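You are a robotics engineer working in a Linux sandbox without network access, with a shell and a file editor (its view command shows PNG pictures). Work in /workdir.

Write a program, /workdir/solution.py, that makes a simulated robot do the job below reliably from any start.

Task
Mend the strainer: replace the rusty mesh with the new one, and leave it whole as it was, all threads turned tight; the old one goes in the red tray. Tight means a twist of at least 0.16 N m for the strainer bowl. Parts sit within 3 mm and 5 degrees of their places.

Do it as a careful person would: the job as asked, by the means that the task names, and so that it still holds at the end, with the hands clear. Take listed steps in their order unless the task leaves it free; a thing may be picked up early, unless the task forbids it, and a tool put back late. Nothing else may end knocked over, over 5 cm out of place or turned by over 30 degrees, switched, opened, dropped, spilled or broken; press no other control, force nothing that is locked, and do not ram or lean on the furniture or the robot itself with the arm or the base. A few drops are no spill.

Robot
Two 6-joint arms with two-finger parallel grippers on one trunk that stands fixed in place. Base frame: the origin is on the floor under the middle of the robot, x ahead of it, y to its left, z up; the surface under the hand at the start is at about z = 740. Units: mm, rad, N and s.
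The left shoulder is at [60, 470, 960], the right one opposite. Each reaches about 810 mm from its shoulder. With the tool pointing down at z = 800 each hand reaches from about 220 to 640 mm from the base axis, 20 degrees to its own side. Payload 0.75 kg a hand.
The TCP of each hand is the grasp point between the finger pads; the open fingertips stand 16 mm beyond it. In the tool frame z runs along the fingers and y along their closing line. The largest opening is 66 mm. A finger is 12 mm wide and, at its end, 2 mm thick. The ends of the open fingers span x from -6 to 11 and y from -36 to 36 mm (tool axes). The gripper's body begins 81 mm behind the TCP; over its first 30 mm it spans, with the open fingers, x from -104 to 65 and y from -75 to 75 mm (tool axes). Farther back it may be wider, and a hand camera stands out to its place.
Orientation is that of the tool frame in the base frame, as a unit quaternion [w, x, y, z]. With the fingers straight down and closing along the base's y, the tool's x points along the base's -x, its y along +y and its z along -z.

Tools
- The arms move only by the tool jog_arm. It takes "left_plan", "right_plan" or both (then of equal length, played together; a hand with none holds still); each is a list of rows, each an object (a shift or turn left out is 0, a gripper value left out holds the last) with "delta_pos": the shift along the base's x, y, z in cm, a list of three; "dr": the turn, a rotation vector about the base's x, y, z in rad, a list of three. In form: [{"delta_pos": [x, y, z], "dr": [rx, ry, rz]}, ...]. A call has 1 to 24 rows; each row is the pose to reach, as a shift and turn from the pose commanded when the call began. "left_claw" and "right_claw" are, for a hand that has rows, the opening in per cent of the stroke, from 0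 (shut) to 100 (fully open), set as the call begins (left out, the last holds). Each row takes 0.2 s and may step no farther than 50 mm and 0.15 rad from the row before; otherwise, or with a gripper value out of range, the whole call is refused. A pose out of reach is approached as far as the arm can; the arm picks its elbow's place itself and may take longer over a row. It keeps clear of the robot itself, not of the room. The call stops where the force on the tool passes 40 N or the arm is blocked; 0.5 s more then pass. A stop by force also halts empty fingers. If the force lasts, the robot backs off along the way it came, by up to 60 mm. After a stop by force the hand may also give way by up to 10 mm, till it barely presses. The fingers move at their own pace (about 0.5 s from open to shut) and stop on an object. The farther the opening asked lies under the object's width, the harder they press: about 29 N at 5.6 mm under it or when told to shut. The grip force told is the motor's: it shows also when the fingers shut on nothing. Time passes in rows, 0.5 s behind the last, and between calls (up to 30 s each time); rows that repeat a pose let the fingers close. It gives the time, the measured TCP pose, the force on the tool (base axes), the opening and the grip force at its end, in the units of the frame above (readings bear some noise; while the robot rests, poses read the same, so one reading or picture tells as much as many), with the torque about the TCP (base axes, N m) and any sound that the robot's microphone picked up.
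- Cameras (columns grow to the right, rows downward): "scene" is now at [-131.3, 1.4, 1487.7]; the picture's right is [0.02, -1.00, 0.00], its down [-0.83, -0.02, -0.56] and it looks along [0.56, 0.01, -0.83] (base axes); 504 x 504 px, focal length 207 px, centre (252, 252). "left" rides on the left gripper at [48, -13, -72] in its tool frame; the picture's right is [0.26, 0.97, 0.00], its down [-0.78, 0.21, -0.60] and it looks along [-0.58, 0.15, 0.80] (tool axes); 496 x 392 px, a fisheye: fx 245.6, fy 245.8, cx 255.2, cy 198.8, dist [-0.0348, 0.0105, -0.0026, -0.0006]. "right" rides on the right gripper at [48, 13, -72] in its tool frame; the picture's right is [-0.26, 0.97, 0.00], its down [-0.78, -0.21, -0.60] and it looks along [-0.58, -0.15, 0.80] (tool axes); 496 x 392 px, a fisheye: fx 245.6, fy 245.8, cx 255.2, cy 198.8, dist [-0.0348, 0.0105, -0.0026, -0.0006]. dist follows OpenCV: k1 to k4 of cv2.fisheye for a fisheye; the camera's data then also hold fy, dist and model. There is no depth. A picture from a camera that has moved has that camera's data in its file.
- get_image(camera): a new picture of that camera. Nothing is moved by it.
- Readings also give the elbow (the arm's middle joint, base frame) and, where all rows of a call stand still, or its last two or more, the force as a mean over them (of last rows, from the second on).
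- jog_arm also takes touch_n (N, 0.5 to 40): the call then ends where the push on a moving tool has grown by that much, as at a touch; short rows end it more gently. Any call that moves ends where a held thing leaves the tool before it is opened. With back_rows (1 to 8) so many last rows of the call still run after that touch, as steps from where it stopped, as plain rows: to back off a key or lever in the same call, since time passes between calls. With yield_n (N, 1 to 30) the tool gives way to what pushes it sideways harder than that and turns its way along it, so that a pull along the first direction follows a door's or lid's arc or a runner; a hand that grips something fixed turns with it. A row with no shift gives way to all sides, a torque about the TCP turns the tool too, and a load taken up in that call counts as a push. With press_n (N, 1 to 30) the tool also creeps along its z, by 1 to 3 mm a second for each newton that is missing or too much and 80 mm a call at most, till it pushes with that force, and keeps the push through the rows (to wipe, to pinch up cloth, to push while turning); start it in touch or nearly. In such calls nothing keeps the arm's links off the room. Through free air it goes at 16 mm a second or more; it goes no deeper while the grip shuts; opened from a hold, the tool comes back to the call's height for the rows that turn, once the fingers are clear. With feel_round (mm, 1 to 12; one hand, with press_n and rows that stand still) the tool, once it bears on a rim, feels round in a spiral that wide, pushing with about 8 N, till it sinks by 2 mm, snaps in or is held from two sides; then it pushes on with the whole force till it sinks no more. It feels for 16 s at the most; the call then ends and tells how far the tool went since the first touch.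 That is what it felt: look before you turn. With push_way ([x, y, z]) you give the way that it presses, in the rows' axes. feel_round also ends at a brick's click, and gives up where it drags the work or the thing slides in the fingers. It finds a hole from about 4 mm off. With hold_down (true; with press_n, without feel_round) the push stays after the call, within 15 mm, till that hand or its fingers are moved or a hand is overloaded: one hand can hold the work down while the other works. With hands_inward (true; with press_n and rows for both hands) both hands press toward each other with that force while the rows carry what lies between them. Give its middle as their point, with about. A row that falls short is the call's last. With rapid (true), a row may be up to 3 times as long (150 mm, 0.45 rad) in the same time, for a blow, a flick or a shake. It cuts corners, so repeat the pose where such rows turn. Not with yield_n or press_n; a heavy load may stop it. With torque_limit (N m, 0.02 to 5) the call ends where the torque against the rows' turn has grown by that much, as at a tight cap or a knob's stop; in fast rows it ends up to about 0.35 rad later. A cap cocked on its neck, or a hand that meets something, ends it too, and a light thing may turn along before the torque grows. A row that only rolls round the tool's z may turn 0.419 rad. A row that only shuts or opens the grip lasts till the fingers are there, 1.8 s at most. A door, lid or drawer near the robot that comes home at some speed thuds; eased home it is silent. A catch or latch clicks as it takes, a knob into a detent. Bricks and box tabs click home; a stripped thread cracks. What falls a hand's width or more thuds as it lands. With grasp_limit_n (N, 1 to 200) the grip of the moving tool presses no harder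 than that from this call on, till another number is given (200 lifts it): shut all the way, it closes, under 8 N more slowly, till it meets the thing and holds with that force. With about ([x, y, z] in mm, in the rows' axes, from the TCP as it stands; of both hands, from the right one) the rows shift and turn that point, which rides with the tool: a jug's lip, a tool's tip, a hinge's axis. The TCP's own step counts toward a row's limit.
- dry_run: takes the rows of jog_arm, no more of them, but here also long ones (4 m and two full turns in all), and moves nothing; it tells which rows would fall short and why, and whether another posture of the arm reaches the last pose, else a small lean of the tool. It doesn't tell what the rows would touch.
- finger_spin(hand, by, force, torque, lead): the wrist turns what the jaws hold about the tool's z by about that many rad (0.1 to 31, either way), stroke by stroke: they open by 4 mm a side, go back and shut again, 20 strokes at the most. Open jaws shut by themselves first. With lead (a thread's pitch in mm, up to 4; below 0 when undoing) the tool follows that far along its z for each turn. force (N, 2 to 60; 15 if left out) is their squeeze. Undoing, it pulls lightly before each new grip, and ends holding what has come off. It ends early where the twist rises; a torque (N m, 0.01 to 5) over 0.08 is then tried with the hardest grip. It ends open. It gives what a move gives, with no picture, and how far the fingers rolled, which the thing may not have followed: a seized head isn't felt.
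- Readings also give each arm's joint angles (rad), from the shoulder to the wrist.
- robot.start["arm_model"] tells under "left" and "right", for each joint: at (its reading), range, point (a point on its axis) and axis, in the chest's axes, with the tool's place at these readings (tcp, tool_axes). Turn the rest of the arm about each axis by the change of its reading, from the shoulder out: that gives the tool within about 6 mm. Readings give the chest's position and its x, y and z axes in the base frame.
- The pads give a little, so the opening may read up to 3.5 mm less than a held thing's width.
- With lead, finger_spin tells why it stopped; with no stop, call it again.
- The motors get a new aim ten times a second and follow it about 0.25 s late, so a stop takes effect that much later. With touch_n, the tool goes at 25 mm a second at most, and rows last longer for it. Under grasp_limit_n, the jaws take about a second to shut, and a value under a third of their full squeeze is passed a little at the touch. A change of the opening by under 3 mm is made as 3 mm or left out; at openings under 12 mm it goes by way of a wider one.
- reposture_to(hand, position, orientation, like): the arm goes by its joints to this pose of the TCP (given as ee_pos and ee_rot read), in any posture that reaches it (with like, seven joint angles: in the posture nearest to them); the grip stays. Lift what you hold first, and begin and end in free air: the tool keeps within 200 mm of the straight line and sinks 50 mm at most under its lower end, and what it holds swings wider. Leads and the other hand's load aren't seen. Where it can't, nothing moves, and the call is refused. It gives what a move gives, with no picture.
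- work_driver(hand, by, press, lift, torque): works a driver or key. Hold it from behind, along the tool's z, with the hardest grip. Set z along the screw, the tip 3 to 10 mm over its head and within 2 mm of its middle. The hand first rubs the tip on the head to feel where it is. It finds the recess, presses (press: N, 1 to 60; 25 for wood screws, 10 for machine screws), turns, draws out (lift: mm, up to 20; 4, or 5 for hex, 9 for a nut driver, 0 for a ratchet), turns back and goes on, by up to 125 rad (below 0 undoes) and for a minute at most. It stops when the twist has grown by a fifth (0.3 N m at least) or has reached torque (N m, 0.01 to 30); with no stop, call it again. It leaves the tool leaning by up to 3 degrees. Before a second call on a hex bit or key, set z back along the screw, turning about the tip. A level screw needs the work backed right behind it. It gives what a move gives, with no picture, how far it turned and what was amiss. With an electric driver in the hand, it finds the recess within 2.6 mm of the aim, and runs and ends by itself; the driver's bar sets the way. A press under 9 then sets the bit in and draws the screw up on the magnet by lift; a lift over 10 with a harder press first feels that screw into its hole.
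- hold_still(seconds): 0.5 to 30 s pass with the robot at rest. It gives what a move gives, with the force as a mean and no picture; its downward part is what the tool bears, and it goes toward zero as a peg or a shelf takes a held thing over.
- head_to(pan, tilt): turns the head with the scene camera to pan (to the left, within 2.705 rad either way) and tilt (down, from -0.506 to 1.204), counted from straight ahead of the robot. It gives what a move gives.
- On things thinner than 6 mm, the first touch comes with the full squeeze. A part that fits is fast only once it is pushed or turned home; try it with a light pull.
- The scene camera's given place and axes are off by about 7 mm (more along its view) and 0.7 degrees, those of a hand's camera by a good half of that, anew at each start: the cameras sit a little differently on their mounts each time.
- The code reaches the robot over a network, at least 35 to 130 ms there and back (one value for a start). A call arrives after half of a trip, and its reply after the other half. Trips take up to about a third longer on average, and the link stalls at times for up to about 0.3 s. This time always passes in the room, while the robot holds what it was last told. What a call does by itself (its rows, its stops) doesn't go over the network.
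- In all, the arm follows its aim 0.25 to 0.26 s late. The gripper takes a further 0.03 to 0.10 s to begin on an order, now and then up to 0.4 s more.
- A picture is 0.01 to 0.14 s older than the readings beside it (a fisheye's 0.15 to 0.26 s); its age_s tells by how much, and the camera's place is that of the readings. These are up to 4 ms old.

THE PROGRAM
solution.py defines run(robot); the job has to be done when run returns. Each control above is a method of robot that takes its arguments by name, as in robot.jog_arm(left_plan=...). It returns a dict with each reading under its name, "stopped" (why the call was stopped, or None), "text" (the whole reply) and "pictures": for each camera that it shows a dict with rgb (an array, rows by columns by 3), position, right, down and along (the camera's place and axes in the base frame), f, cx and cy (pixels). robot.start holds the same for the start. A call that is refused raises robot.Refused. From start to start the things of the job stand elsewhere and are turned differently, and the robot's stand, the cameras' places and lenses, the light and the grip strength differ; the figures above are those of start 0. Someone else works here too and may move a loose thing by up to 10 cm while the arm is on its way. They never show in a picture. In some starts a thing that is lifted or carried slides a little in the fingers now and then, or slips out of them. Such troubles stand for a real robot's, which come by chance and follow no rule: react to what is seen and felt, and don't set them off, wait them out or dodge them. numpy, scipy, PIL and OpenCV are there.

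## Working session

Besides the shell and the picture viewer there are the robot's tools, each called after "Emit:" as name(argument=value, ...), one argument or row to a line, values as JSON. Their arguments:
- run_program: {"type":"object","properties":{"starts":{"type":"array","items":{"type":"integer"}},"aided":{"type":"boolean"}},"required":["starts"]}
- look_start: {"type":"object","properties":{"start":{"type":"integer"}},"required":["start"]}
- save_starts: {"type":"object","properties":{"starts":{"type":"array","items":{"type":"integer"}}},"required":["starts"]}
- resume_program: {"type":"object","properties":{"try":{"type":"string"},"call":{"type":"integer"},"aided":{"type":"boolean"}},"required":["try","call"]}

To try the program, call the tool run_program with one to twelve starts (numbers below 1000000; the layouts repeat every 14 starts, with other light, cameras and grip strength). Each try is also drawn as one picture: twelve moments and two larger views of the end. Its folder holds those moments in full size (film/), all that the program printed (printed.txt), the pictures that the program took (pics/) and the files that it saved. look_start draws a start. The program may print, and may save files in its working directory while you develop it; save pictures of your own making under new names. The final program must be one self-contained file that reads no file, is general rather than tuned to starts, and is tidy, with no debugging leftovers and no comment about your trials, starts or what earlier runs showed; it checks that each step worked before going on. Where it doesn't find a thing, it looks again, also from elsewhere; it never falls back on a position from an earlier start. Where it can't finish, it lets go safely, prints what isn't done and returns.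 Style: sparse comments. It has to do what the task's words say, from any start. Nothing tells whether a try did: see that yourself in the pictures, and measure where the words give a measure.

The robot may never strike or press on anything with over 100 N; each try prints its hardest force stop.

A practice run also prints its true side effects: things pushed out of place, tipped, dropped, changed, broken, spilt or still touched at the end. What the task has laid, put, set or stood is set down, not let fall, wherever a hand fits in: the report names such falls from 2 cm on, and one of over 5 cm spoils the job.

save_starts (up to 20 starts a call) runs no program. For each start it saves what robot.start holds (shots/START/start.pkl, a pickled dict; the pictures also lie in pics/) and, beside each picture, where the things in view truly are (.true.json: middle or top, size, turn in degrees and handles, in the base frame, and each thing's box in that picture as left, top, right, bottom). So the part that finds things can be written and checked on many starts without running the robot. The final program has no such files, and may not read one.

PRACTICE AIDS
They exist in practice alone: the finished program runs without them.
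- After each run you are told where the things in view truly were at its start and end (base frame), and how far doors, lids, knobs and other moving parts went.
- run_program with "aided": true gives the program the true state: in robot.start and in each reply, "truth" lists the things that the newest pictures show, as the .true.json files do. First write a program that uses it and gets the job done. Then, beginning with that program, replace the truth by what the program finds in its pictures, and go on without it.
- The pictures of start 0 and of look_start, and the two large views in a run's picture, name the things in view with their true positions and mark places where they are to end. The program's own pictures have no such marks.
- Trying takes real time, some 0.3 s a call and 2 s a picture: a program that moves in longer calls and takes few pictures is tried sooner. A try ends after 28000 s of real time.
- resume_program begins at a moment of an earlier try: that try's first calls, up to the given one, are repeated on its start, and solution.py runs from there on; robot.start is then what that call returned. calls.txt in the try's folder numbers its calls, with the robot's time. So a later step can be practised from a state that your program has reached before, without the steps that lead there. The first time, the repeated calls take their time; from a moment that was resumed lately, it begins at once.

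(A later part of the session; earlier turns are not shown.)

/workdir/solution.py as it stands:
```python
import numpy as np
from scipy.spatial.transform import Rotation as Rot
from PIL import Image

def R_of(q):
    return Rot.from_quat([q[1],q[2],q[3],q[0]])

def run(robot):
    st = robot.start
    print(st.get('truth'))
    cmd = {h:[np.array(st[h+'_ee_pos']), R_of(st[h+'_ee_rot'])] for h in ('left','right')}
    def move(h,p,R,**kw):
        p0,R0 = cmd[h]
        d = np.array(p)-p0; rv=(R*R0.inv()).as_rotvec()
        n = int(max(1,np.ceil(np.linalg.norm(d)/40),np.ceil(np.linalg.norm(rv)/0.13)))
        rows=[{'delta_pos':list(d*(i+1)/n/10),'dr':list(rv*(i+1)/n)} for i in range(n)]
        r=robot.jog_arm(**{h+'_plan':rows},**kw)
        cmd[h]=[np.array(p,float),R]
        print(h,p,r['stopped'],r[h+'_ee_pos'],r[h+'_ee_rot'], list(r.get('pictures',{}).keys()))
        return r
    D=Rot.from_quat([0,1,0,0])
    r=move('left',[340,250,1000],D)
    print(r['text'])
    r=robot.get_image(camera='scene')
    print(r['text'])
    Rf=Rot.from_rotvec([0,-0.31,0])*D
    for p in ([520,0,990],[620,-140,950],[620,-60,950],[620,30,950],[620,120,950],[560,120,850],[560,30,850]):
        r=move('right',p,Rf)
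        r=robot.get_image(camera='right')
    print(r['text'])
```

View /workdir/runs/002_start12/film.png

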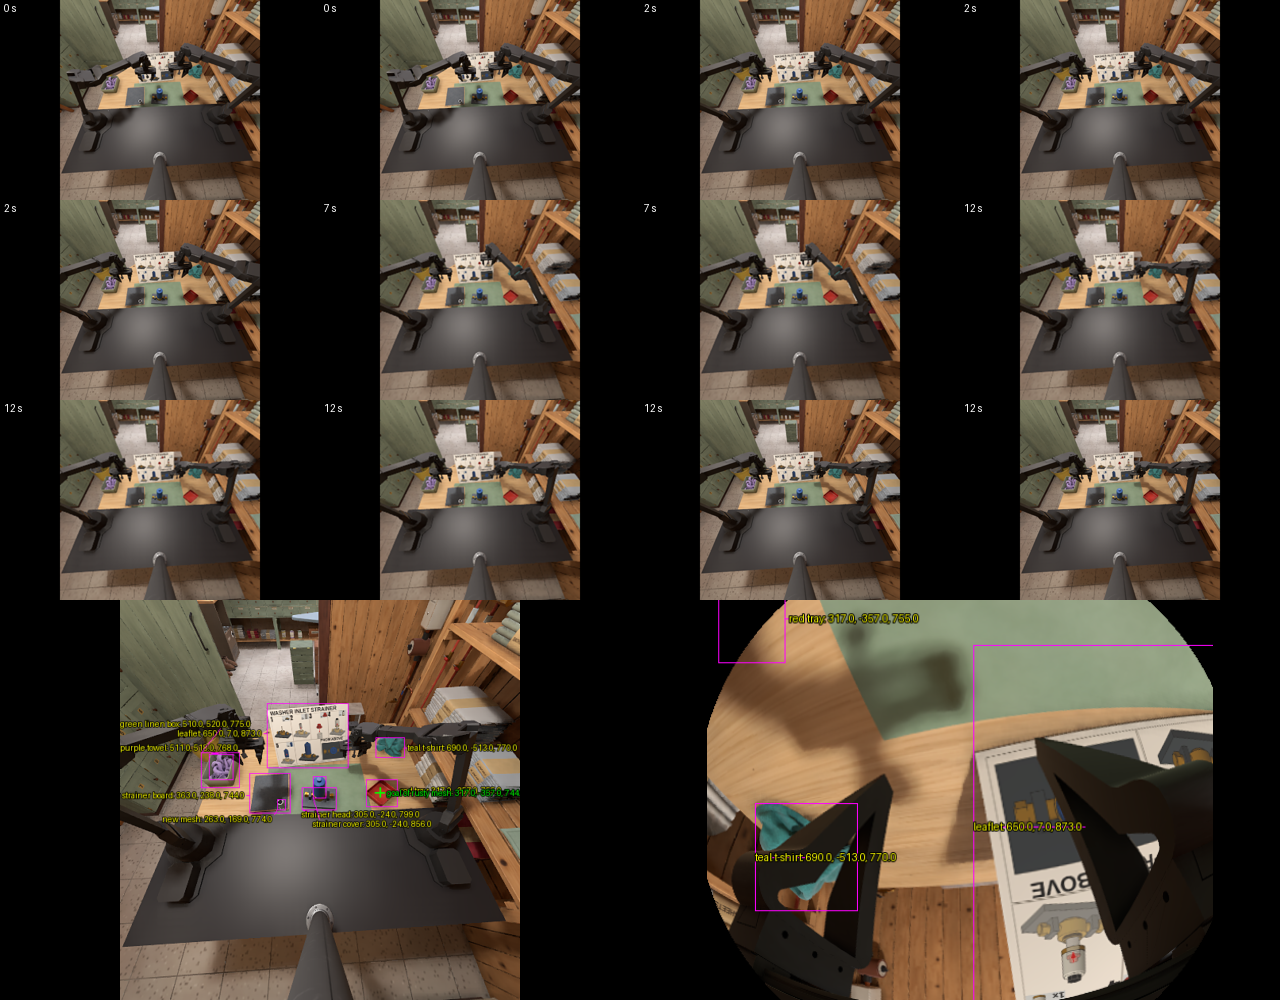

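```bash
cd /workdir; mkdir -p tools; cat > tools/mont.py <<'E'
import sys
from PIL import Image, ImageDraw
# usage: mont.py out cols scale rot files...
out,cols,scale,rot=sys.argv[1],int(sys.argv[2]),float(sys.argv[3]),int(sys.argv[4])
fs=sys.argv[5:]
ims=[]
for f in fs:
    crop=None
    if ':' in f:
        f,c=f.split(':'); crop=tuple(map(int,c.split(',')))
    im=Image.open(f).convert('RGB')
    if crop: im=im.crop(crop)
    if rot: im=im.rotate(rot,expand=True)
    im=im.resize((int(im.width*scale),int(im.height*scale)),Image.BICUBIC)
    ImageDraw.Draw(im).text((3,3),'/'.join(f.split('/')[-3::2]),fill=(255,255,0))
    ims.append(im)
w=max(i.width for i in ims);h=max(i.height for i in ims)
W=Image.new('RGB',(w*cols,h*((len(ims)+cols-1)//cols)))
for i,im in enumerate(ims): W.paste(im,((i%cols)*w,(i//cols)*h))
W.save(out)
E
cd runs/002_start12/pics; python3 /workdir/tools/mont.py /tmp/m.png 2 1.8 180 004_right.png 009_right.png 015_right.png 013_right.png
```

```text
(no output)
```

View /tmp/m.png

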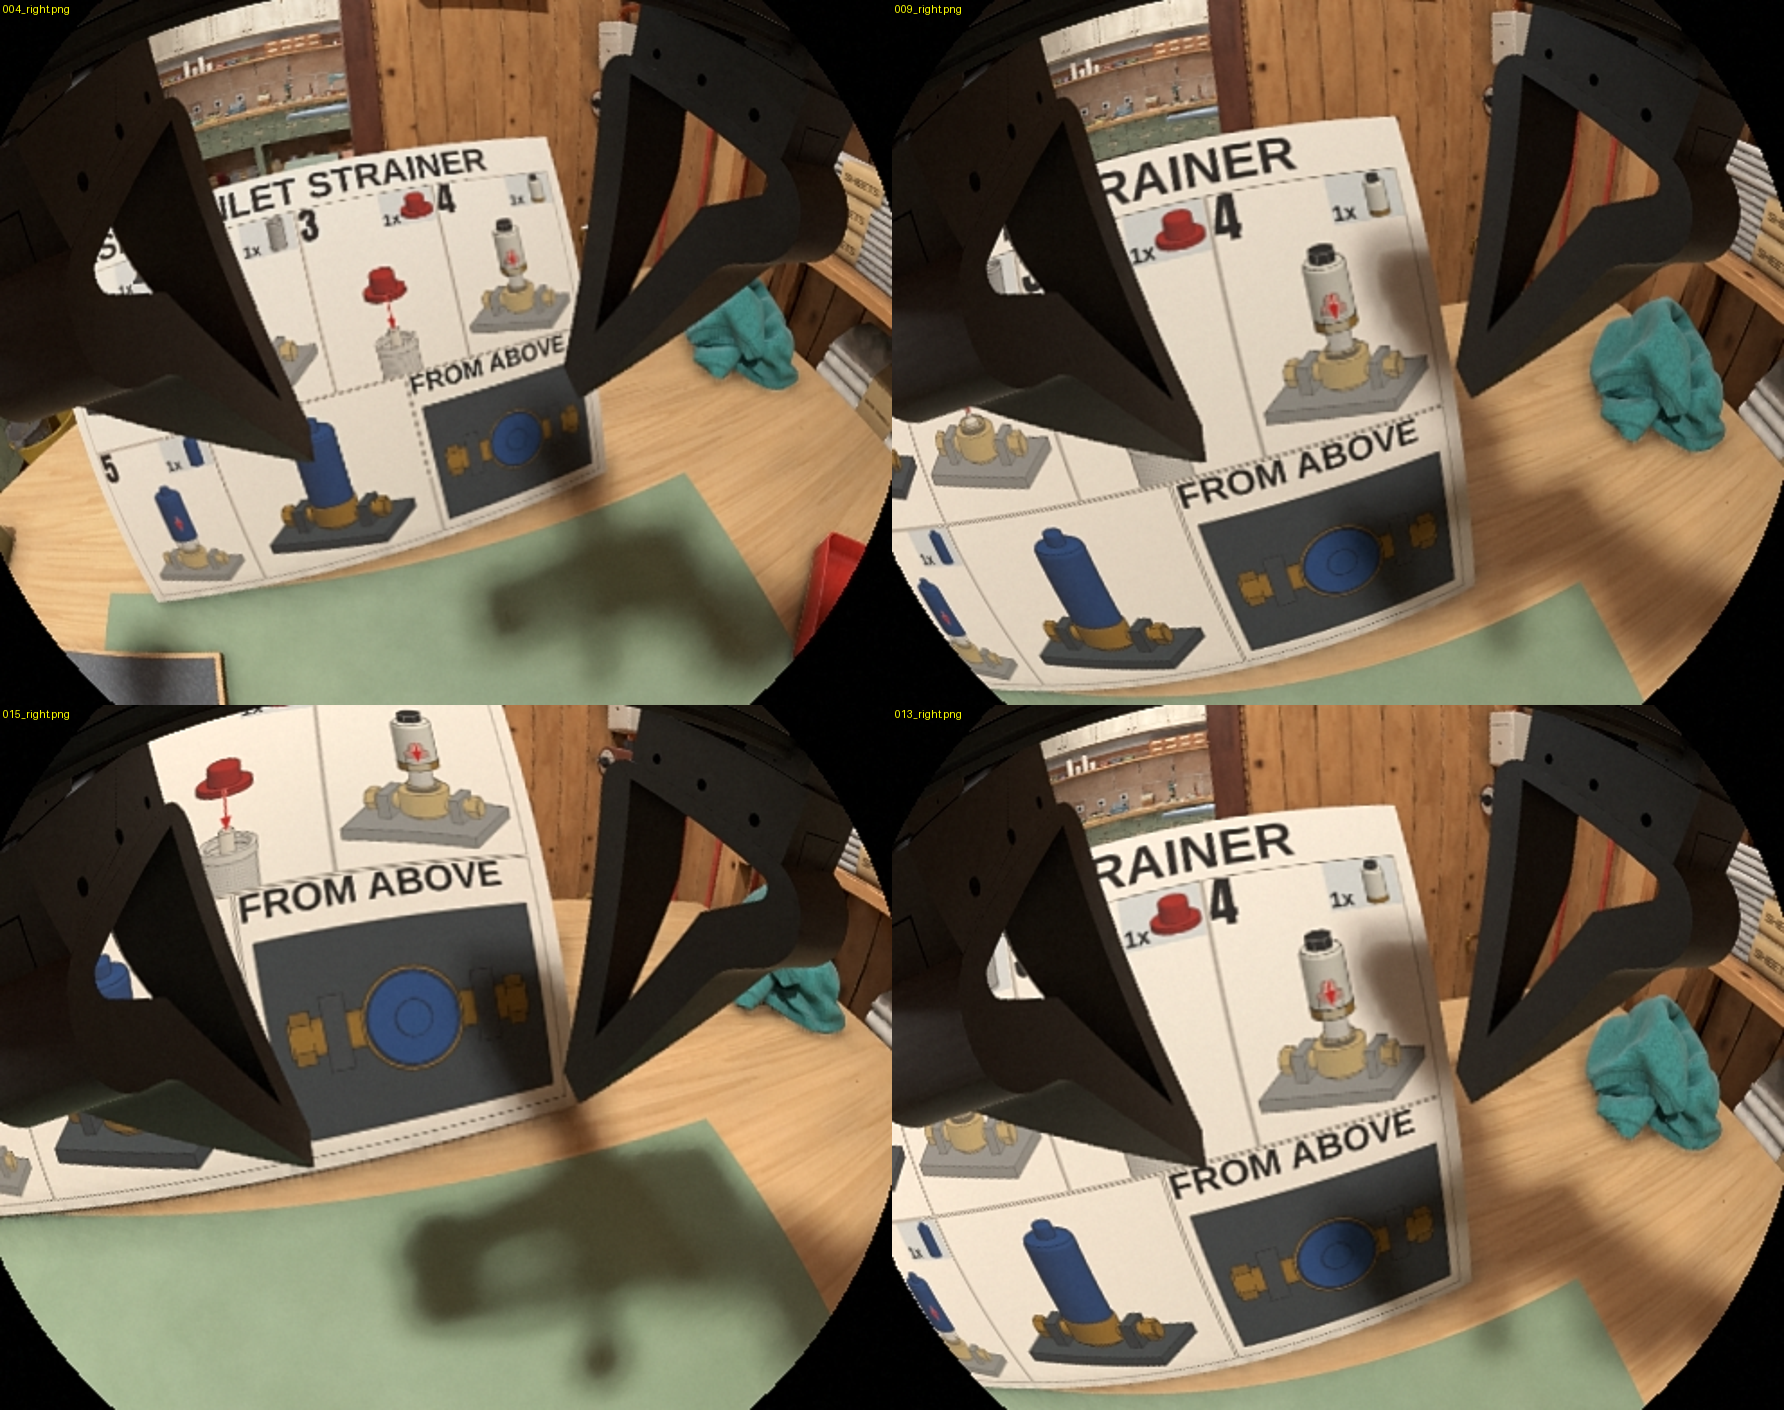

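Emit:
save_starts(
  starts=[14,15,16,17,21,31,45,1003,1004,1005,1006,1007,1008,1009,1010,1011],
)

```text
shots/14: start.pkl, pics/000_scene.true.json, pics/000_right.true.json, pics/000_left.true.json
shots/15: start.pkl, pics/000_scene.true.json, pics/000_right.true.json, pics/000_left.true.json
shots/16: start.pkl, pics/000_scene.true.json, pics/000_right.true.json, pics/000_left.true.json
shots/17: start.pkl, pics/000_scene.true.json, pics/000_right.true.json, pics/000_left.true.json
shots/21: start.pkl, pics/000_scene.true.json, pics/000_right.true.json, pics/000_left.true.json
shots/31: start.pkl, pics/000_scene.true.json, pics/000_right.true.json, pics/000_left.true.json
shots/45: start.pkl, pics/000_scene.true.json, pics/000_right.true.json, pics/000_left.true.json
shots/1003: start.pkl, pics/000_scene.true.json, pics/000_right.true.json, pics/000_left.true.json
shots/1004: start.pkl, pics/000_scene.true.json, pics/000_right.true.json, pics/000_left.true.json
shots/1005: start.pkl, pics/000_scene.true.json, pics/000_right.true.json, pics/000_left.true.json
shots/1006: start.pkl, pics/000_scene.true.json, pics/000_right.true.json, pics/000_left.true.json
shots/1007: start.pkl, pics/000_scene.true.json, pics/000_right.true.json, pics/000_left.true.json
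shots/1008: start.pkl, pics/000_scene.true.json, pics/000_right.true.json, pics/000_left.true.json
shots/1009: start.pkl, pics/000_scene.true.json, pics/000_right.true.json, pics/000_left.true.json
shots/1010: start.pkl, pics/000_scene.true.json, pics/000_right.true.json, pics/000_left.true.json
shots/1011: start.pkl, pics/000_scene.true.json, pics/000_right.true.json, pics/000_left.true.json
```

```bash
cd /workdir; python3 - <<'E'
import json,pickle,numpy as np,os
for s in sorted(map(int,os.listdir('shots')),key=lambda s:(s%14,s)):
    t={x['name']:x for x in json.load(open(f'shots/{s}/pics/000_scene.true.json'))['things']}
    d=pickle.load(open(f'shots/{s}/start.pkl','rb'))
    h=np.array(t['strainer head']['centre'])
    m=t.get('new mesh',{})
    print(s,s%14,h[:2],t['strainer head']['yaw'],'dR %.0f dL %.0f'%(np.hypot(h[0]-60,h[1]+470),np.hypot(h[0]-60,h[1]-470)),m.get('centre'),m.get('tilt'),t['red tray']['centre'][:2],d['left_ee_pos'],d['right_ee_pos'],d['pictures']['scene']['f'],d['pictures']['right']['f'],d['head pan, tilt'])
E
```

```text
0 0 [438. -96.] -75.0 dR 532 dL 681 [422.0, 277.0, 774.0] 0 [426.0, -339.0] [337.2, 104.0, 998.2] [328.6, -258.5, 1105.0] 206.9 245.6 [0.019, 0.976]
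14 0 [438. -96.] -75.0 dR 532 dL 681 [422.0, 277.0, 774.0] 0 [426.0, -339.0] [335.5, 110.8, 1042.7] [288.9, -204.4, 1111.3] 213.7 245.6 [-0.192, 1.082]
1008 0 [438. -96.] -75.0 dR 532 dL 681 [422.0, 277.0, 774.0] 0 [426.0, -339.0] [281.4, 66.2, 1059.0] [377.5, -292.5, 1085.2] 249.5 245.6 [-0.084, 0.86]
1 1 [ 497. -147.] -165.0 dR 543 dL 756 [519.0, 122.0, 774.0] 0 [419.0, -397.0] [285.4, 42.5, 1039.9] [334.7, -250.3, 1096.5] 237.3 245.6 [-0.271, 0.827]
15 1 [ 497. -147.] -165.0 dR 543 dL 756 [519.0, 122.0, 774.0] 0 [419.0, -397.0] [351.2, 24.8, 996.9] [331.7, -299.3, 1025.0] 212.6 245.6 [-0.264, 0.826]
1009 1 [ 497. -147.] -165.0 dR 543 dL 756 [519.0, 122.0, 774.0] 0 [419.0, -397.0] [350.6, 31.4, 997.0] [319.2, -270.6, 1123.4] 235.6 245.6 [-0.155, 0.689]
2 2 [ 384. -101.] -143.0 dR 491 dL 657 [358.0, 218.0, 774.0] 0 [376.0, -346.0] [343.7, 75.6, 1019.8] [363.7, -319.4, 1072.7] 211.6 245.6 [0.007, 0.944]
16 2 [ 384. -101.] -143.0 dR 491 dL 657 [358.0, 219.0, 774.0] 0 [376.0, -346.0] [340.6, 87.8, 998.2] [343.2, -237.9, 1033.6] 240.9 245.6 [-0.204, 0.942]
1010 2 [ 384. -101.] -143.0 dR 491 dL 657 [358.0, 218.0, 774.0] 0 [376.0, -346.0] [346.3, 62.1, 997.8] [283.9, -210.8, 1117.9] 246.7 245.6 [-0.056, 0.904]
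3 3 [392. -11.] -121.0 dR 566 dL 584 [288.0, 210.0, 754.0] 90 [351.0, -342.0] [338.6, 97.1, 998.3] [320.3, -147.5, 1046.6] 209.5 245.6 [-0.314, 1.107]
17 3 [392. -10.] -121.0 dR 567 dL 584 [288.0, 211.0, 754.0] 90 [351.0, -342.0] [379.1, 172.9, 998.7] [321.6, -144.1, 998.5] 248.2 245.6 [-0.12, 0.935]
31 3 [392. -11.] -121.0 dR 566 dL 584 [288.0, 210.0, 754.0] 90 [351.0, -342.0] [263.2, 118.6, 1083.2] [309.1, -169.6, 1051.7] 207.5 245.6 [-0.168, 1.018]
45 3 [392. -11.] -121.0 dR 566 dL 584 [288.0, 210.0, 754.0] 90 [351.0, -342.0] [262.2, 121.5, 1094.3] [308.7, -170.5, 1077.5] 248.4 245.6 [-0.138, 0.951]
1011 3 [392. -11.] -121.0 dR 566 dL 584 [288.0, 210.0, 754.0] 90 [351.0, -342.0] [323.2, 141.1, 1020.9] [307.9, -172.6, 1080.3] 192.9 245.6 [-0.166, 0.934]
4 4 [382. -98.] -92.0 dR 492 dL 653 [252.0, 197.0, 774.0] 0 [266.0, -345.0] [286.5, 29.5, 1072.2] [424.2, -392.1, 1032.8] 194.4 245.6 [-0.126, 0.906]
5 5 [ 359. -150.] -45.0 dR 438 dL 688 [373.0, 214.0, 774.0] 0 [403.0, -370.0] [287.5, -2.7, 1037.1] [359.6, -328.1, 1129.4] 188.5 245.6 [-0.091, 0.988]
6 6 [438. -94.] -123.0 dR 533 dL 679 [432.0, 219.0, 774.0] 0 [307.0, -320.0] [341.1, 88.7, 997.4] [408.7, -323.7, 1032.2] 205.6 245.6 [0.002, 0.831]
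7 7 [493. -66.] -149.0 dR 592 dL 689 [424.0, 264.0, 774.0] 0 [384.0, -363.0] [334.7, 109.7, 1025.2] [301.8, -183.6, 1107.6] 224.0 245.6 [-0.112, 1.012]
21 7 [493. -66.] -149.0 dR 592 dL 689 [424.0, 264.0, 774.0] 0 [384.0, -363.0] [282.5, 54.5, 1045.5] [375.5, -180.2, 998.5] 212.0 245.6 [-0.042, 0.963]
8 8 [377. -51.] -38.0 dR 525 dL 610 [412.0, 267.0, 774.0] 0 [385.0, -307.0] [345.1, 70.9, 1037.1] [356.9, -216.2, 1024.9] 237.4 245.6 [-0.15, 0.969]
9 9 [443. -48.] -118.0 dR 570 dL 644 [411.0, 213.0, 774.0] 0 [453.0, -400.0] [276.6, 83.5, 1061.4] [366.1, -199.4, 1026.2] 234.6 245.6 [-0.073, 0.997]
1003 9 [443. -48.] -118.0 dR 570 dL 644 [411.0, 213.0, 774.0] 0 [453.0, -400.0] [344.0, 76.4, 998.3] [290.5, -201.8, 1099.2] 201.1 245.6 [-0.122, 0.709]
10 10 [370. -13.] -114.0 dR 552 dL 574 [373.0, 277.0, 774.0] 0 [419.0, -372.0] [265.4, 115.4, 1084.6] [361.8, -208.4, 1036.9] 189.2 245.6 [-0.215, 0.86]
1004 10 [370. -13.] -114.0 dR 552 dL 574 [373.0, 277.0, 774.0] 0 [419.0, -372.0] [265.9, 114.1, 1070.3] [263.0, -119.6, 1088.2] 206.8 245.6 [-0.223, 1.03]
11 11 [391. -60.] -116.0 dR 527 dL 625 [356.0, 167.0, 774.0] 0 [290.0, -352.0] [338.8, 96.1, 997.9] [334.0, -251.8, 1076.3] 198.1 245.6 [-0.07, 0.899]
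1005 11 [391. -60.] -116.0 dR 527 dL 625 [356.0, 167.0, 774.0] 0 [290.0, -352.0] [278.5, 75.5, 1062.9] [376.1, -256.9, 1040.8] 196.6 245.6 [-0.175, 0.887]
12 12 [305. -24.] -96.0 dR 509 dL 551 [263.0, 169.0, 774.0] 0 [317.0, -357.0] [343.3, 78.4, 997.6] [312.7, -162.9, 1053.1] 202.2 245.6 [-0.054, 1.051]
1006 12 [305. -24.] -96.0 dR 509 dL 551 [263.0, 169.0, 774.0] 0 [317.0, -357.0] [282.1, 59.6, 1070.1] [339.7, -242.2, 1101.4] 222.8 245.6 [-0.246, 0.991]
13 13 [ 499. -131.] -59.0 dR 555 dL 744 [403.0, 60.0, 774.0] 0 [468.0, -418.0] [348.2, 47.3, 997.8] [388.5, -380.5, 1019.9] 247.9 245.6 [-0.271, 0.977]
1007 13 [ 499. -131.] -59.0 dR 555 dL 744 [403.0, 60.0, 774.0] 0 [468.0, -418.0] [287.1, 21.9, 1065.2] [402.7, -276.6, 1019.6] 208.5 245.6 [-0.475, 0.915]
```

```bash
cd /workdir; mkdir -p src; cat > src/dev_base.py <<'E'
import pickle, math
import numpy as np
from scipy.spatial.transform import Rotation as Rot

DOWN = np.diag([-1., 1., -1.])
SH = {'left': np.array([60., 470, 960]), 'right': np.array([60., -470, 960])}

def mat(q):
    return Rot.from_quat([q[1], q[2], q[3], q[0]]).as_matrix()
def rotv(v):
    return Rot.from_rotvec(v).as_matrix()
def tool(yaw, tilt=0.):
    return rotv([0, 0, yaw]) @ rotv([0, -tilt, 0]) @ DOWN
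def radial(h, p):
    return math.atan2(p[1] - SH[h][1], p[0] - SH[h][0])

class Dev:
    def __init__(s, robot):
        s.r = robot; s.last = robot.start; s.log = []; s.truth = {}
        s.note('start', robot.start)
    def note(s, tag, r):
        s.last = {**s.last, **r}
        for t in r.get('truth') or []:
            s.truth[t['name']] = t
        s.log.append((tag, r))
        return r
    def save(s):
        pickle.dump(s.log, open('log.pkl', 'wb'))
    def pose(s, h):
        return np.array(s.last[h + '_ee_pos']), mat(s.last[h + '_ee_rot'])
    def brief(s, h, tag):
        r = s.last
        print(f"{r['clock']:.1f} {tag} {h} p{r[h+'_ee_pos']} F{r[h+'_ft_force']} M{r[h+'_moment']} w{r[h+'_grip_width']} f{r[h+'_finger_force']}", r['stopped'] or '')
    def move(s, h, p, R=None, step=35, tag='move', **kw):
        p0, R0 = s.pose(h)
        R = R0 if R is None else R
        d = np.array(p, float) - p0; rv = Rot.from_matrix(R @ R0.T).as_rotvec()
        n = int(min(24, max(1, np.ceil(np.linalg.norm(d) / step), np.ceil(np.linalg.norm(rv) / 0.13))))
        rows = [{'delta_pos': list(d * (i + 1) / n / 10), 'dr': list(rv * (i + 1) / n)} for i in range(n)]
        r = s.note(tag, s.r.jog_arm(**{h + '_plan': rows}, **kw))
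        s.brief(h, f"{tag} {np.round(p,1).tolist()}")
        return r
    def go(s, h, p, R=None, n=3, **kw):
        R = s.pose(h)[1] if R is None else R
        for i in range(n):
            r = s.move(h, p, R, **kw)
            if np.linalg.norm(s.pose(h)[0] - p) < 1.0: break
        return r
    def shift(s, h, d, **kw):
        p, R = s.pose(h)
        return s.move(h, p + d, R, **kw)
    def grip(s, h, pct, **kw):
        r = s.note('grip', s.r.jog_arm(**{h + '_plan': [{}, {}, {}], h + '_claw': pct}, **kw))
        s.brief(h, f'grip {pct}')
        return r
    def pic(s, cam, tag=''):
        r = s.note('pic ' + cam + ' ' + tag, s.r.get_image(camera=cam))
        print('   pic', len(s.log) - 1, cam, tag, '; '.join(f"{t['name']} {t.get('centre')} t{t.get('tilt')}" for t in r.get('truth') or [] if any(k in t['name'] for k in ('mesh', 'cover', 'bowl', 'cap', 'nut', 'retain'))))
        return r
    def at(s, name):
        return np.array(s.truth[name]['centre'])
E
cat > src/exp1.py <<'E'
def run(robot):
    d = Dev(robot)
    try:
        body(d)
    finally:
        d.save()

def body(d):
    c = d.at('strainer cover'); top = np.array([c[0], c[1], 914.])
    r = d.move('left', [300, 300, 1000], tool(-0.3))
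    print(r['text'])
    d.pic('scene')
    y0 = radial('right', c)
    u = lambda a: np.array([math.cos(a), math.sin(a), 0])
    Z = np.array([0, 0, 1.])
    for dy, t, back, up in [(0, 0, 0, 60), (0, 0, 60, 40), (0, 0.35, 0, 30), (0, 0.6, 60, 0), (0, 0.6, 120, -40), (0, 0, 60, 60), (0.8, 0, 60, 60), (1.6, 0, 30, 60), (0, 0, 30, 60), (-0.8, 0, 60, 60), (-1.6, 0, 30, 60), (0, 0, 0, 30)]:
        d.go('right', top - back * u(y0 + dy) + up * Z, tool(y0 + dy, t), n=2)
        d.pic('right')
    for w in (70, 40, 20, 0):
        d.grip('right', w); d.pic('right', f'w{w}')
    d.grip('right', 100)
    m = d.at('new mesh'); y1 = radial('left', m)
    for t, back, up in [(0, 30, 100), (0, 0, 60), (0.6, 30, 50), (0.6, 0, 60)]:
        d.go('left', m - back * u(y1) + up * Z, tool(y1, t), n=2)
        d.pic('left')
    d.go('left', m + 200 * Z, tool(y1, 0.3), n=1)
    y1 = radial('left', c)
    d.go('left', top - 170 * u(y1) + 20 * Z, tool(y1, 0.7), n=2)
    d.pic('left'); d.pic('scene')
E
cat src/dev_base.py src/exp1.py > solution.py
```

```text
(no output)
```

Emit:
run_program(
  starts=[0],
  aided=true,
)

```text
start 0: the program ran to its end; ended at 55 s after 64 calls; force stops 0; side effects: none; picture: runs/004_start0/film.png
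truly, at the start (base frame, mm): strainer head middle [438.0, -96.0, 799.0], turned -75.0 degrees; new mesh middle [422.0, 277.0, 774.0], turned 112.0 degrees; strainer cover middle [438.0, -96.0, 856.0], turned -75.0 degrees; scrap top [426.0, -339.0, 744.0], turned -69.0 degrees; strainer board middle [460.0, 268.0, 744.0], turned -100.0 degrees; red tray middle [426.0, -339.0, 755.0], turned -69.0 degrees
truly, at the end (base frame, mm): strainer head middle [438.0, -96.0, 799.0], turned -75.0 degrees; new mesh middle [422.0, 277.0, 774.0], turned 112.0 degrees; strainer cover middle [438.0, -96.0, 856.0], turned -75.0 degrees; scrap top [426.0, -339.0, 744.0], turned -69.0 degrees; red tray middle [426.0, -339.0, 755.0], turned -69.0 degrees; strainer board middle [460.0, 268.0, 744.0], turned -100.0 degrees; leaflet middle [798.0, -93.0, 873.0], turned -78.0 degrees
ew mesh [422.0, 277.0, 774.0] t0; strainer cover [438.0, -96.0, 856.0] t0
36.6 grip 40 right p[438.9, -98.1, 932.7] F[12.0, 12.6, 1.1] M[-0.2, 0.1, 0.01] w26.0 f0.1 
   pic 42 right w40 new mesh [422.0, 277.0, 774.0] t0; strainer cover [438.0, -96.0, 856.0] t0
38.0 grip 20 right p[438.9, -98.1, 932.7] F[12.2, 12.9, 1.1] M[-0.16, 0.1, 0.03] w13.0 f0.1 
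   pic 44 right w20 new mesh [422.0, 277.0, 774.0] t0; strainer cover [438.0, -96.0, 856.0] t0
39.5 grip 0 right p[438.8, -98.1, 932.7] F[12.4, 12.0, 2.4] M[-0.19, 0.05, 0.03] w0.0 f23.0 
   pic 46 right w0 new mesh [422.0, 277.0, 774.0] t0; strainer cover [438.0, -96.0, 856.0] t0
41.9 grip 100 right p[438.9, -98.1, 932.8] F[-2.4, -3.0, -1.4] M[-0.01, -0.05, 0.01] w66.0 f0.1 
43.7 move [395.5, 291.1, 874.0] left p[390.2, 292.5, 874.6] F[-7.1, 4.8, 0.1] M[-0.03, 0.08, 0.03] w66.0 f0.0 
44.4 move [395.5, 291.1, 874.0] left p[395.5, 290.3, 874.1] F[-7.8, 4.4, 0.4] M[-0.13, -0.03, 0.07] w66.0 f0.0 
   pic 50 left  new mesh [422.0, 277.0, 774.0] t0; strainer cover [438.0, -96.0, 856.0] t0
45.4 move [422.0, 277.0, 834.0] left p[420.6, 278.9, 833.7] F[-7.6, 3.0, 1.4] M[0.03, 0.25, 0.02] w66.0 f0.0 
46.4 move [422.0, 277.0, 834.0] left p[423.9, 277.8, 834.1] F[-7.5, 4.5, 2.4] M[0.04, 0.18, 0.07] w66.0 f0.1 
   pic 53 left  new mesh [422.0, 277.0, 774.0] t0; strainer cover [438.0, -96.0, 856.0] t0
48.0 move [395.5, 291.1, 824.0] left p[397.2, 288.5, 819.2] F[7.6, -4.7, -6.4] M[0.0, 0.08, 0.08] w66.0 f0.1 
49.0 move [395.5, 291.1, 824.0] left p[395.4, 290.4, 824.3] F[7.1, -3.1, -5.8] M[0.17, 0.24, -0.09] w66.0 f0.0 
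   pic 56 left  new mesh [422.0, 277.0, 774.0] t0; strainer cover [438.0, -96.0, 856.0] t0
49.9 move [422.0, 277.0, 834.0] left p[420.0, 277.9, 837.6] F[-6.2, 2.7, 1.2] M[-0.04, -0.25, -0.06] w66.0 f0.1 
50.7 move [422.0, 277.0, 834.0] left p[421.6, 277.0, 834.1] F[-8.1, 2.6, 3.0] M[-0.1, -0.24, -0.05] w66.0 f0.1 
   pic 59 left  new mesh [422.0, 277.0, 774.0] t0; strainer cover [438.0, -96.0, 856.0] t0
52.1 move [422.0, 277.0, 974.0] left p[424.3, 275.7, 963.4] F[-0.2, 0.2, -5.4] M[-0.13, -0.03, 0.02] w66.0 f0.1 
54.3 move [343.6, 45.4, 934.0] left p[344.2, 50.4, 940.7] F[-4.3, 7.9, -0.3] M[0.22, 0.13, 0.0] w66.0 f0.1 
55.0 move [343.6, 45.4, 934.0] left p[345.2, 45.8, 934.8] F[-5.6, 7.5, 0.6] M[0.25, 0.07, -0.04] w66.0 f0.1 
   pic 63 left  new mesh [422.0, 277.0, 774.0] t0; strainer cover [438.0, -96.0, 856.0] t0
   pic 64 scene  new mesh [422.0, 277.0, 774.0] t0; strainer cover [438.0, -96.0, 856.0] t0
```

```bash
cd /workdir/runs/004_start0; grep -v '   pic' printed.txt | head -64 | cut -c1-170; ls pics/*.png | tr '\n' ' '; python3 /workdir/tools/mont.py /tmp/m.png 4 1 0 $(ls pics/*right.png | tail -16)
```

```text
1.8 move [300, 300, 1000] left p[300.8, 299.3, 1003.7] F[6.8, -5.7, 3.3] M[0.25, 0.13, -0.01] w66.0 f0.2 
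clock: 1.8
left_ee_pos: [300.8, 299.3, 1003.7]
left_ee_rot: [-0.003, 0.147, 0.989, -0.004]
left_ft_force: [6.8, -5.7, 3.3]
left_moment: [0.25, 0.13, -0.01]
left_grip_width: 66.0
left_finger_force: 0.2
left_joint angles: [0.609, -0.188, 0.0, 1.969, 0.01, 1.365, 0.312]
left_elbow: [62.1, 469.2, 1266.0]
right_ee_pos: [328.9, -258.8, 1105.0]
right_ee_rot: [-0.003, 0.0, 1.0, -0.005]
right_ft_force: [2.4, 1.5, 2.8]
right_moment: [-0.07, 0.23, 0.02]
right_grip_width: 66.0
right_finger_force: 0.1
right_joint angles: [0.668, -0.04, 0.0, 1.47, -0.003, 1.724, 0.667]
right_elbow: [96.8, -441.0, 1262.0]
left joints allow a turn about the tool's z of: [3.316, -2.618]
chest position: [-0.2, -0.1, 960.0]
chest axes: [[1.0, 0.0, 0.0], [0.0, 1.0, 0.0], [0.0, 0.0, 1.0]]
head pan, tilt: [0.019, 0.976]
3.8 move [438.0, -96.0, 974.0] right p[436.1, -100.3, 970.3] F[-12.3, -12.3, -4.7] M[0.06, -0.22, -0.04] w66.0 f0.0 
4.5 move [438.0, -96.0, 974.0] right p[439.0, -94.5, 974.7] F[-13.1, -13.5, -4.7] M[0.19, -0.09, 0.02] w66.0 f0.0 
5.5 move [395.3, -138.2, 954.0] right p[395.9, -136.5, 946.1] F[10.7, 10.2, 0.2] M[-0.03, 0.17, -0.01] w66.0 f0.1 
6.3 move [395.3, -138.2, 954.0] right p[394.9, -137.7, 953.3] F[9.9, 11.2, -1.1] M[0.04, -0.07, 0.02] w66.0 f0.0 
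7.5 move [438.0, -96.0, 944.0] right p[435.8, -96.7, 943.4] F[9.6, 10.9, -1.7] M[-0.1, 0.12, -0.01] w66.0 f0.1 
8.3 move [438.0, -96.0, 944.0] right p[436.2, -96.8, 943.3] F[1.2, 1.9, -3.0] M[-0.27, 0.09, 0.05] w66.0 f0.1 
9.4 move [395.3, -138.2, 914.0] right p[397.0, -137.5, 919.0] F[7.9, 8.2, -2.1] M[-0.12, 0.09, 0.03] w66.0 f0.0 
10.2 move [395.3, -138.2, 914.0] right p[395.9, -138.2, 916.5] F[6.3, 5.8, -0.7] M[-0.18, 0.21, 0.02] w66.0 f0.1 
11.4 move [352.7, -180.4, 874.0] right p[354.0, -181.2, 875.8] F[7.5, 4.8, -3.9] M[-0.09, 0.16, -0.05] w66.0 f0.0 
12.2 move [352.7, -180.4, 874.0] right p[352.8, -180.3, 875.6] F[5.7, 4.1, -1.7] M[-0.15, 0.15, -0.03] w66.0 f0.1 
13.8 move [395.3, -138.2, 974.0] right p[392.2, -137.4, 973.5] F[-9.5, -8.2, -3.9] M[-0.08, -0.14, -0.01] w66.0 f0.0 
14.5 move [395.3, -138.2, 974.0] right p[394.9, -137.4, 974.6] F[-9.5, -8.4, -3.7] M[0.15, -0.22, 0.0] w66.0 f0.0 
16.7 move [438.6, -156.0, 974.0] right p[440.1, -156.8, 973.3] F[-11.8, -9.3, -3.3] M[0.14, -0.18, -0.03] w66.0 f0.1 
17.5 move [438.6, -156.0, 974.0] right p[440.8, -156.1, 973.5] F[6.4, 5.0, 3.7] M[-0.11, 0.26, 0.0] w66.0 f0.0 
19.5 move [459.7, -116.7, 974.0] right p[460.0, -118.2, 974.5] F[-14.2, -12.4, -5.2] M[0.06, -0.21, -0.04] w66.0 f0.1 
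20.2 move [459.7, -116.7, 974.0] right p[458.7, -114.8, 974.7] F[-1.8, -1.4, 0.2] M[-0.08, 0.22, 0.03] w66.0 f0.1 
23.4 move [416.7, -117.1, 974.0] right p[419.5, -117.8, 962.9] F[13.9, 13.6, 1.6] M[-0.08, -0.04, -0.04] w66.0 f0.0 
24.2 move [416.7, -117.1, 974.0] right p[416.4, -116.7, 974.6] F[13.7, 13.0, 1.8] M[-0.19, 0.05, 0.03] w66.0 f0.1 
26.2 move [378.0, -94.8, 974.0] right p[377.8, -93.1, 974.6] F[11.3, 13.7, 1.8] M[0.05, 0.01, 0.03] w66.0 f0.0 
27.0 move [378.0, -94.8, 974.0] right p[375.7, -94.2, 973.8] F[12.4, 14.8, 2.1] M[-0.2, 0.13, -0.01] w66.0 f0.1 
29.1 move [417.5, -74.1, 974.0] right p[415.1, -75.7, 983.2] F[-13.0, -13.5, -5.5] M[0.26, -0.07, 0.03] w66.0 f0.1 
29.9 move [417.5, -74.1, 974.0] right p[419.4, -74.4, 974.5] F[-12.7, -13.9, -5.8] M[0.14, -0.18, -0.01] w66.0 f0.0 
33.1 move [438.0, -96.0, 944.0] right p[438.4, -94.9, 945.4] F[4.0, 3.6, 4.5] M[-0.1, 0.22, 0.01] w66.0 f0.0 
33.8 move [438.0, -96.0, 944.0] right p[438.9, -98.2, 933.0] F[13.0, 13.3, 1.5] M[-0.11, 0.22, -0.01] w66.0 f0.1 
35.2 grip 70 right p[438.9, -98.1, 932.7] F[12.1, 12.4, 1.2] M[-0.14, 0.11, -0.01] w46.0 f0.0 
36.6 grip 40 right p[438.9, -98.1, 932.7] F[12.0, 12.6, 1.1] M[-0.2, 0.1, 0.01] w26.0 f0.1 
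38.0 grip 20 right p[438.9, -98.1, 932.7] F[12.2, 12.9, 1.1] M[-0.16, 0.1, 0.03] w13.0 f0.1 
39.5 grip 0 right p[438.8, -98.1, 932.7] F[12.4, 12.0, 2.4] M[-0.19, 0.05, 0.03] w0.0 f23.0 
41.9 grip 100 right p[438.9, -98.1, 932.8] F[-2.4, -3.0, -1.4] M[-0.01, -0.05, 0.01] w66.0 f0.1 
43.7 move [395.5, 291.1, 874.0] left p[390.2, 292.5, 874.6] F[-7.1, 4.8, 0.1] M[-0.03, 0.08, 0.03] w66.0 f0.0 
44.4 move [395.5, 291.1, 874.0] left p[395.5, 290.3, 874.1] F[-7.8, 4.4, 0.4] M[-0.13, -0.03, 0.07] w66.0 f0.0 
45.4 move [422.0, 277.0, 834.0] left p[420.6, 278.9, 833.7] F[-7.6, 3.0, 1.4] M[0.03, 0.25, 0.02] w66.0 f0.0 
46.4 move [422.0, 277.0, 834.0] left p[423.9, 277.8, 834.1] F[-7.5, 4.5, 2.4] M[0.04, 0.18, 0.07] w66.0 f0.1 
48.0 move [395.5, 291.1, 824.0] left p[397.2, 288.5, 819.2] F[7.6, -4.7, -6.4] M[0.0, 0.08, 0.08] w66.0 f0.1 
49.0 move [395.5, 291.1, 824.0] left p[395.4, 290.4, 824.3] F[7.1, -3.1, -5.8] M[0.17, 0.24, -0.09] w66.0 f0.0 
49.9 move [422.0, 277.0, 834.0] left p[420.0, 277.9, 837.6] F[-6.2, 2.7, 1.2] M[-0.04, -0.25, -0.06] w66.0 f0.1 
50.7 move [422.0, 277.0, 834.0] left p[421.6, 277.0, 834.1] F[-8.1, 2.6, 3.0] M[-0.1, -0.24, -0.05] w66.0 f0.1 
52.1 move [422.0, 277.0, 974.0] left p[424.3, 275.7, 963.4] F[-0.2, 0.2, -5.4] M[-0.13, -0.03, 0.02] w66.0 f0.1 
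54.3 move [343.6, 45.4, 934.0] left p[344.2, 50.4, 940.7] F[-4.3, 7.9, -0.3] M[0.22, 0.13, 0.0] w66.0 f0.1 
55.0 move [343.6, 45.4, 934.0] left p[345.2, 45.8, 934.8] F[-5.6, 7.5, 0.6] M[0.25, 0.07, -0.04] w66.0 f0.1 
pics/000_left.png pics/000_right.png pics/000_scene.png pics/002_scene.png pics/005_right.png pics/008_right.png pics/012_right.png pics/015_right.png pics/018_right.png pics/022_right.png pics/025_right.png pics/029_right.png pics/032_right.png pics/036_right.png pics/039_right.png pics/043_right.png pics/045_right.png pics/047_right.png pics/049_right.png pics/052_right.png pics/057_left.png pics/060_left.png pics/064_left.png pics/067_left.png pics/072_left.png pics/073_scene.png 
```

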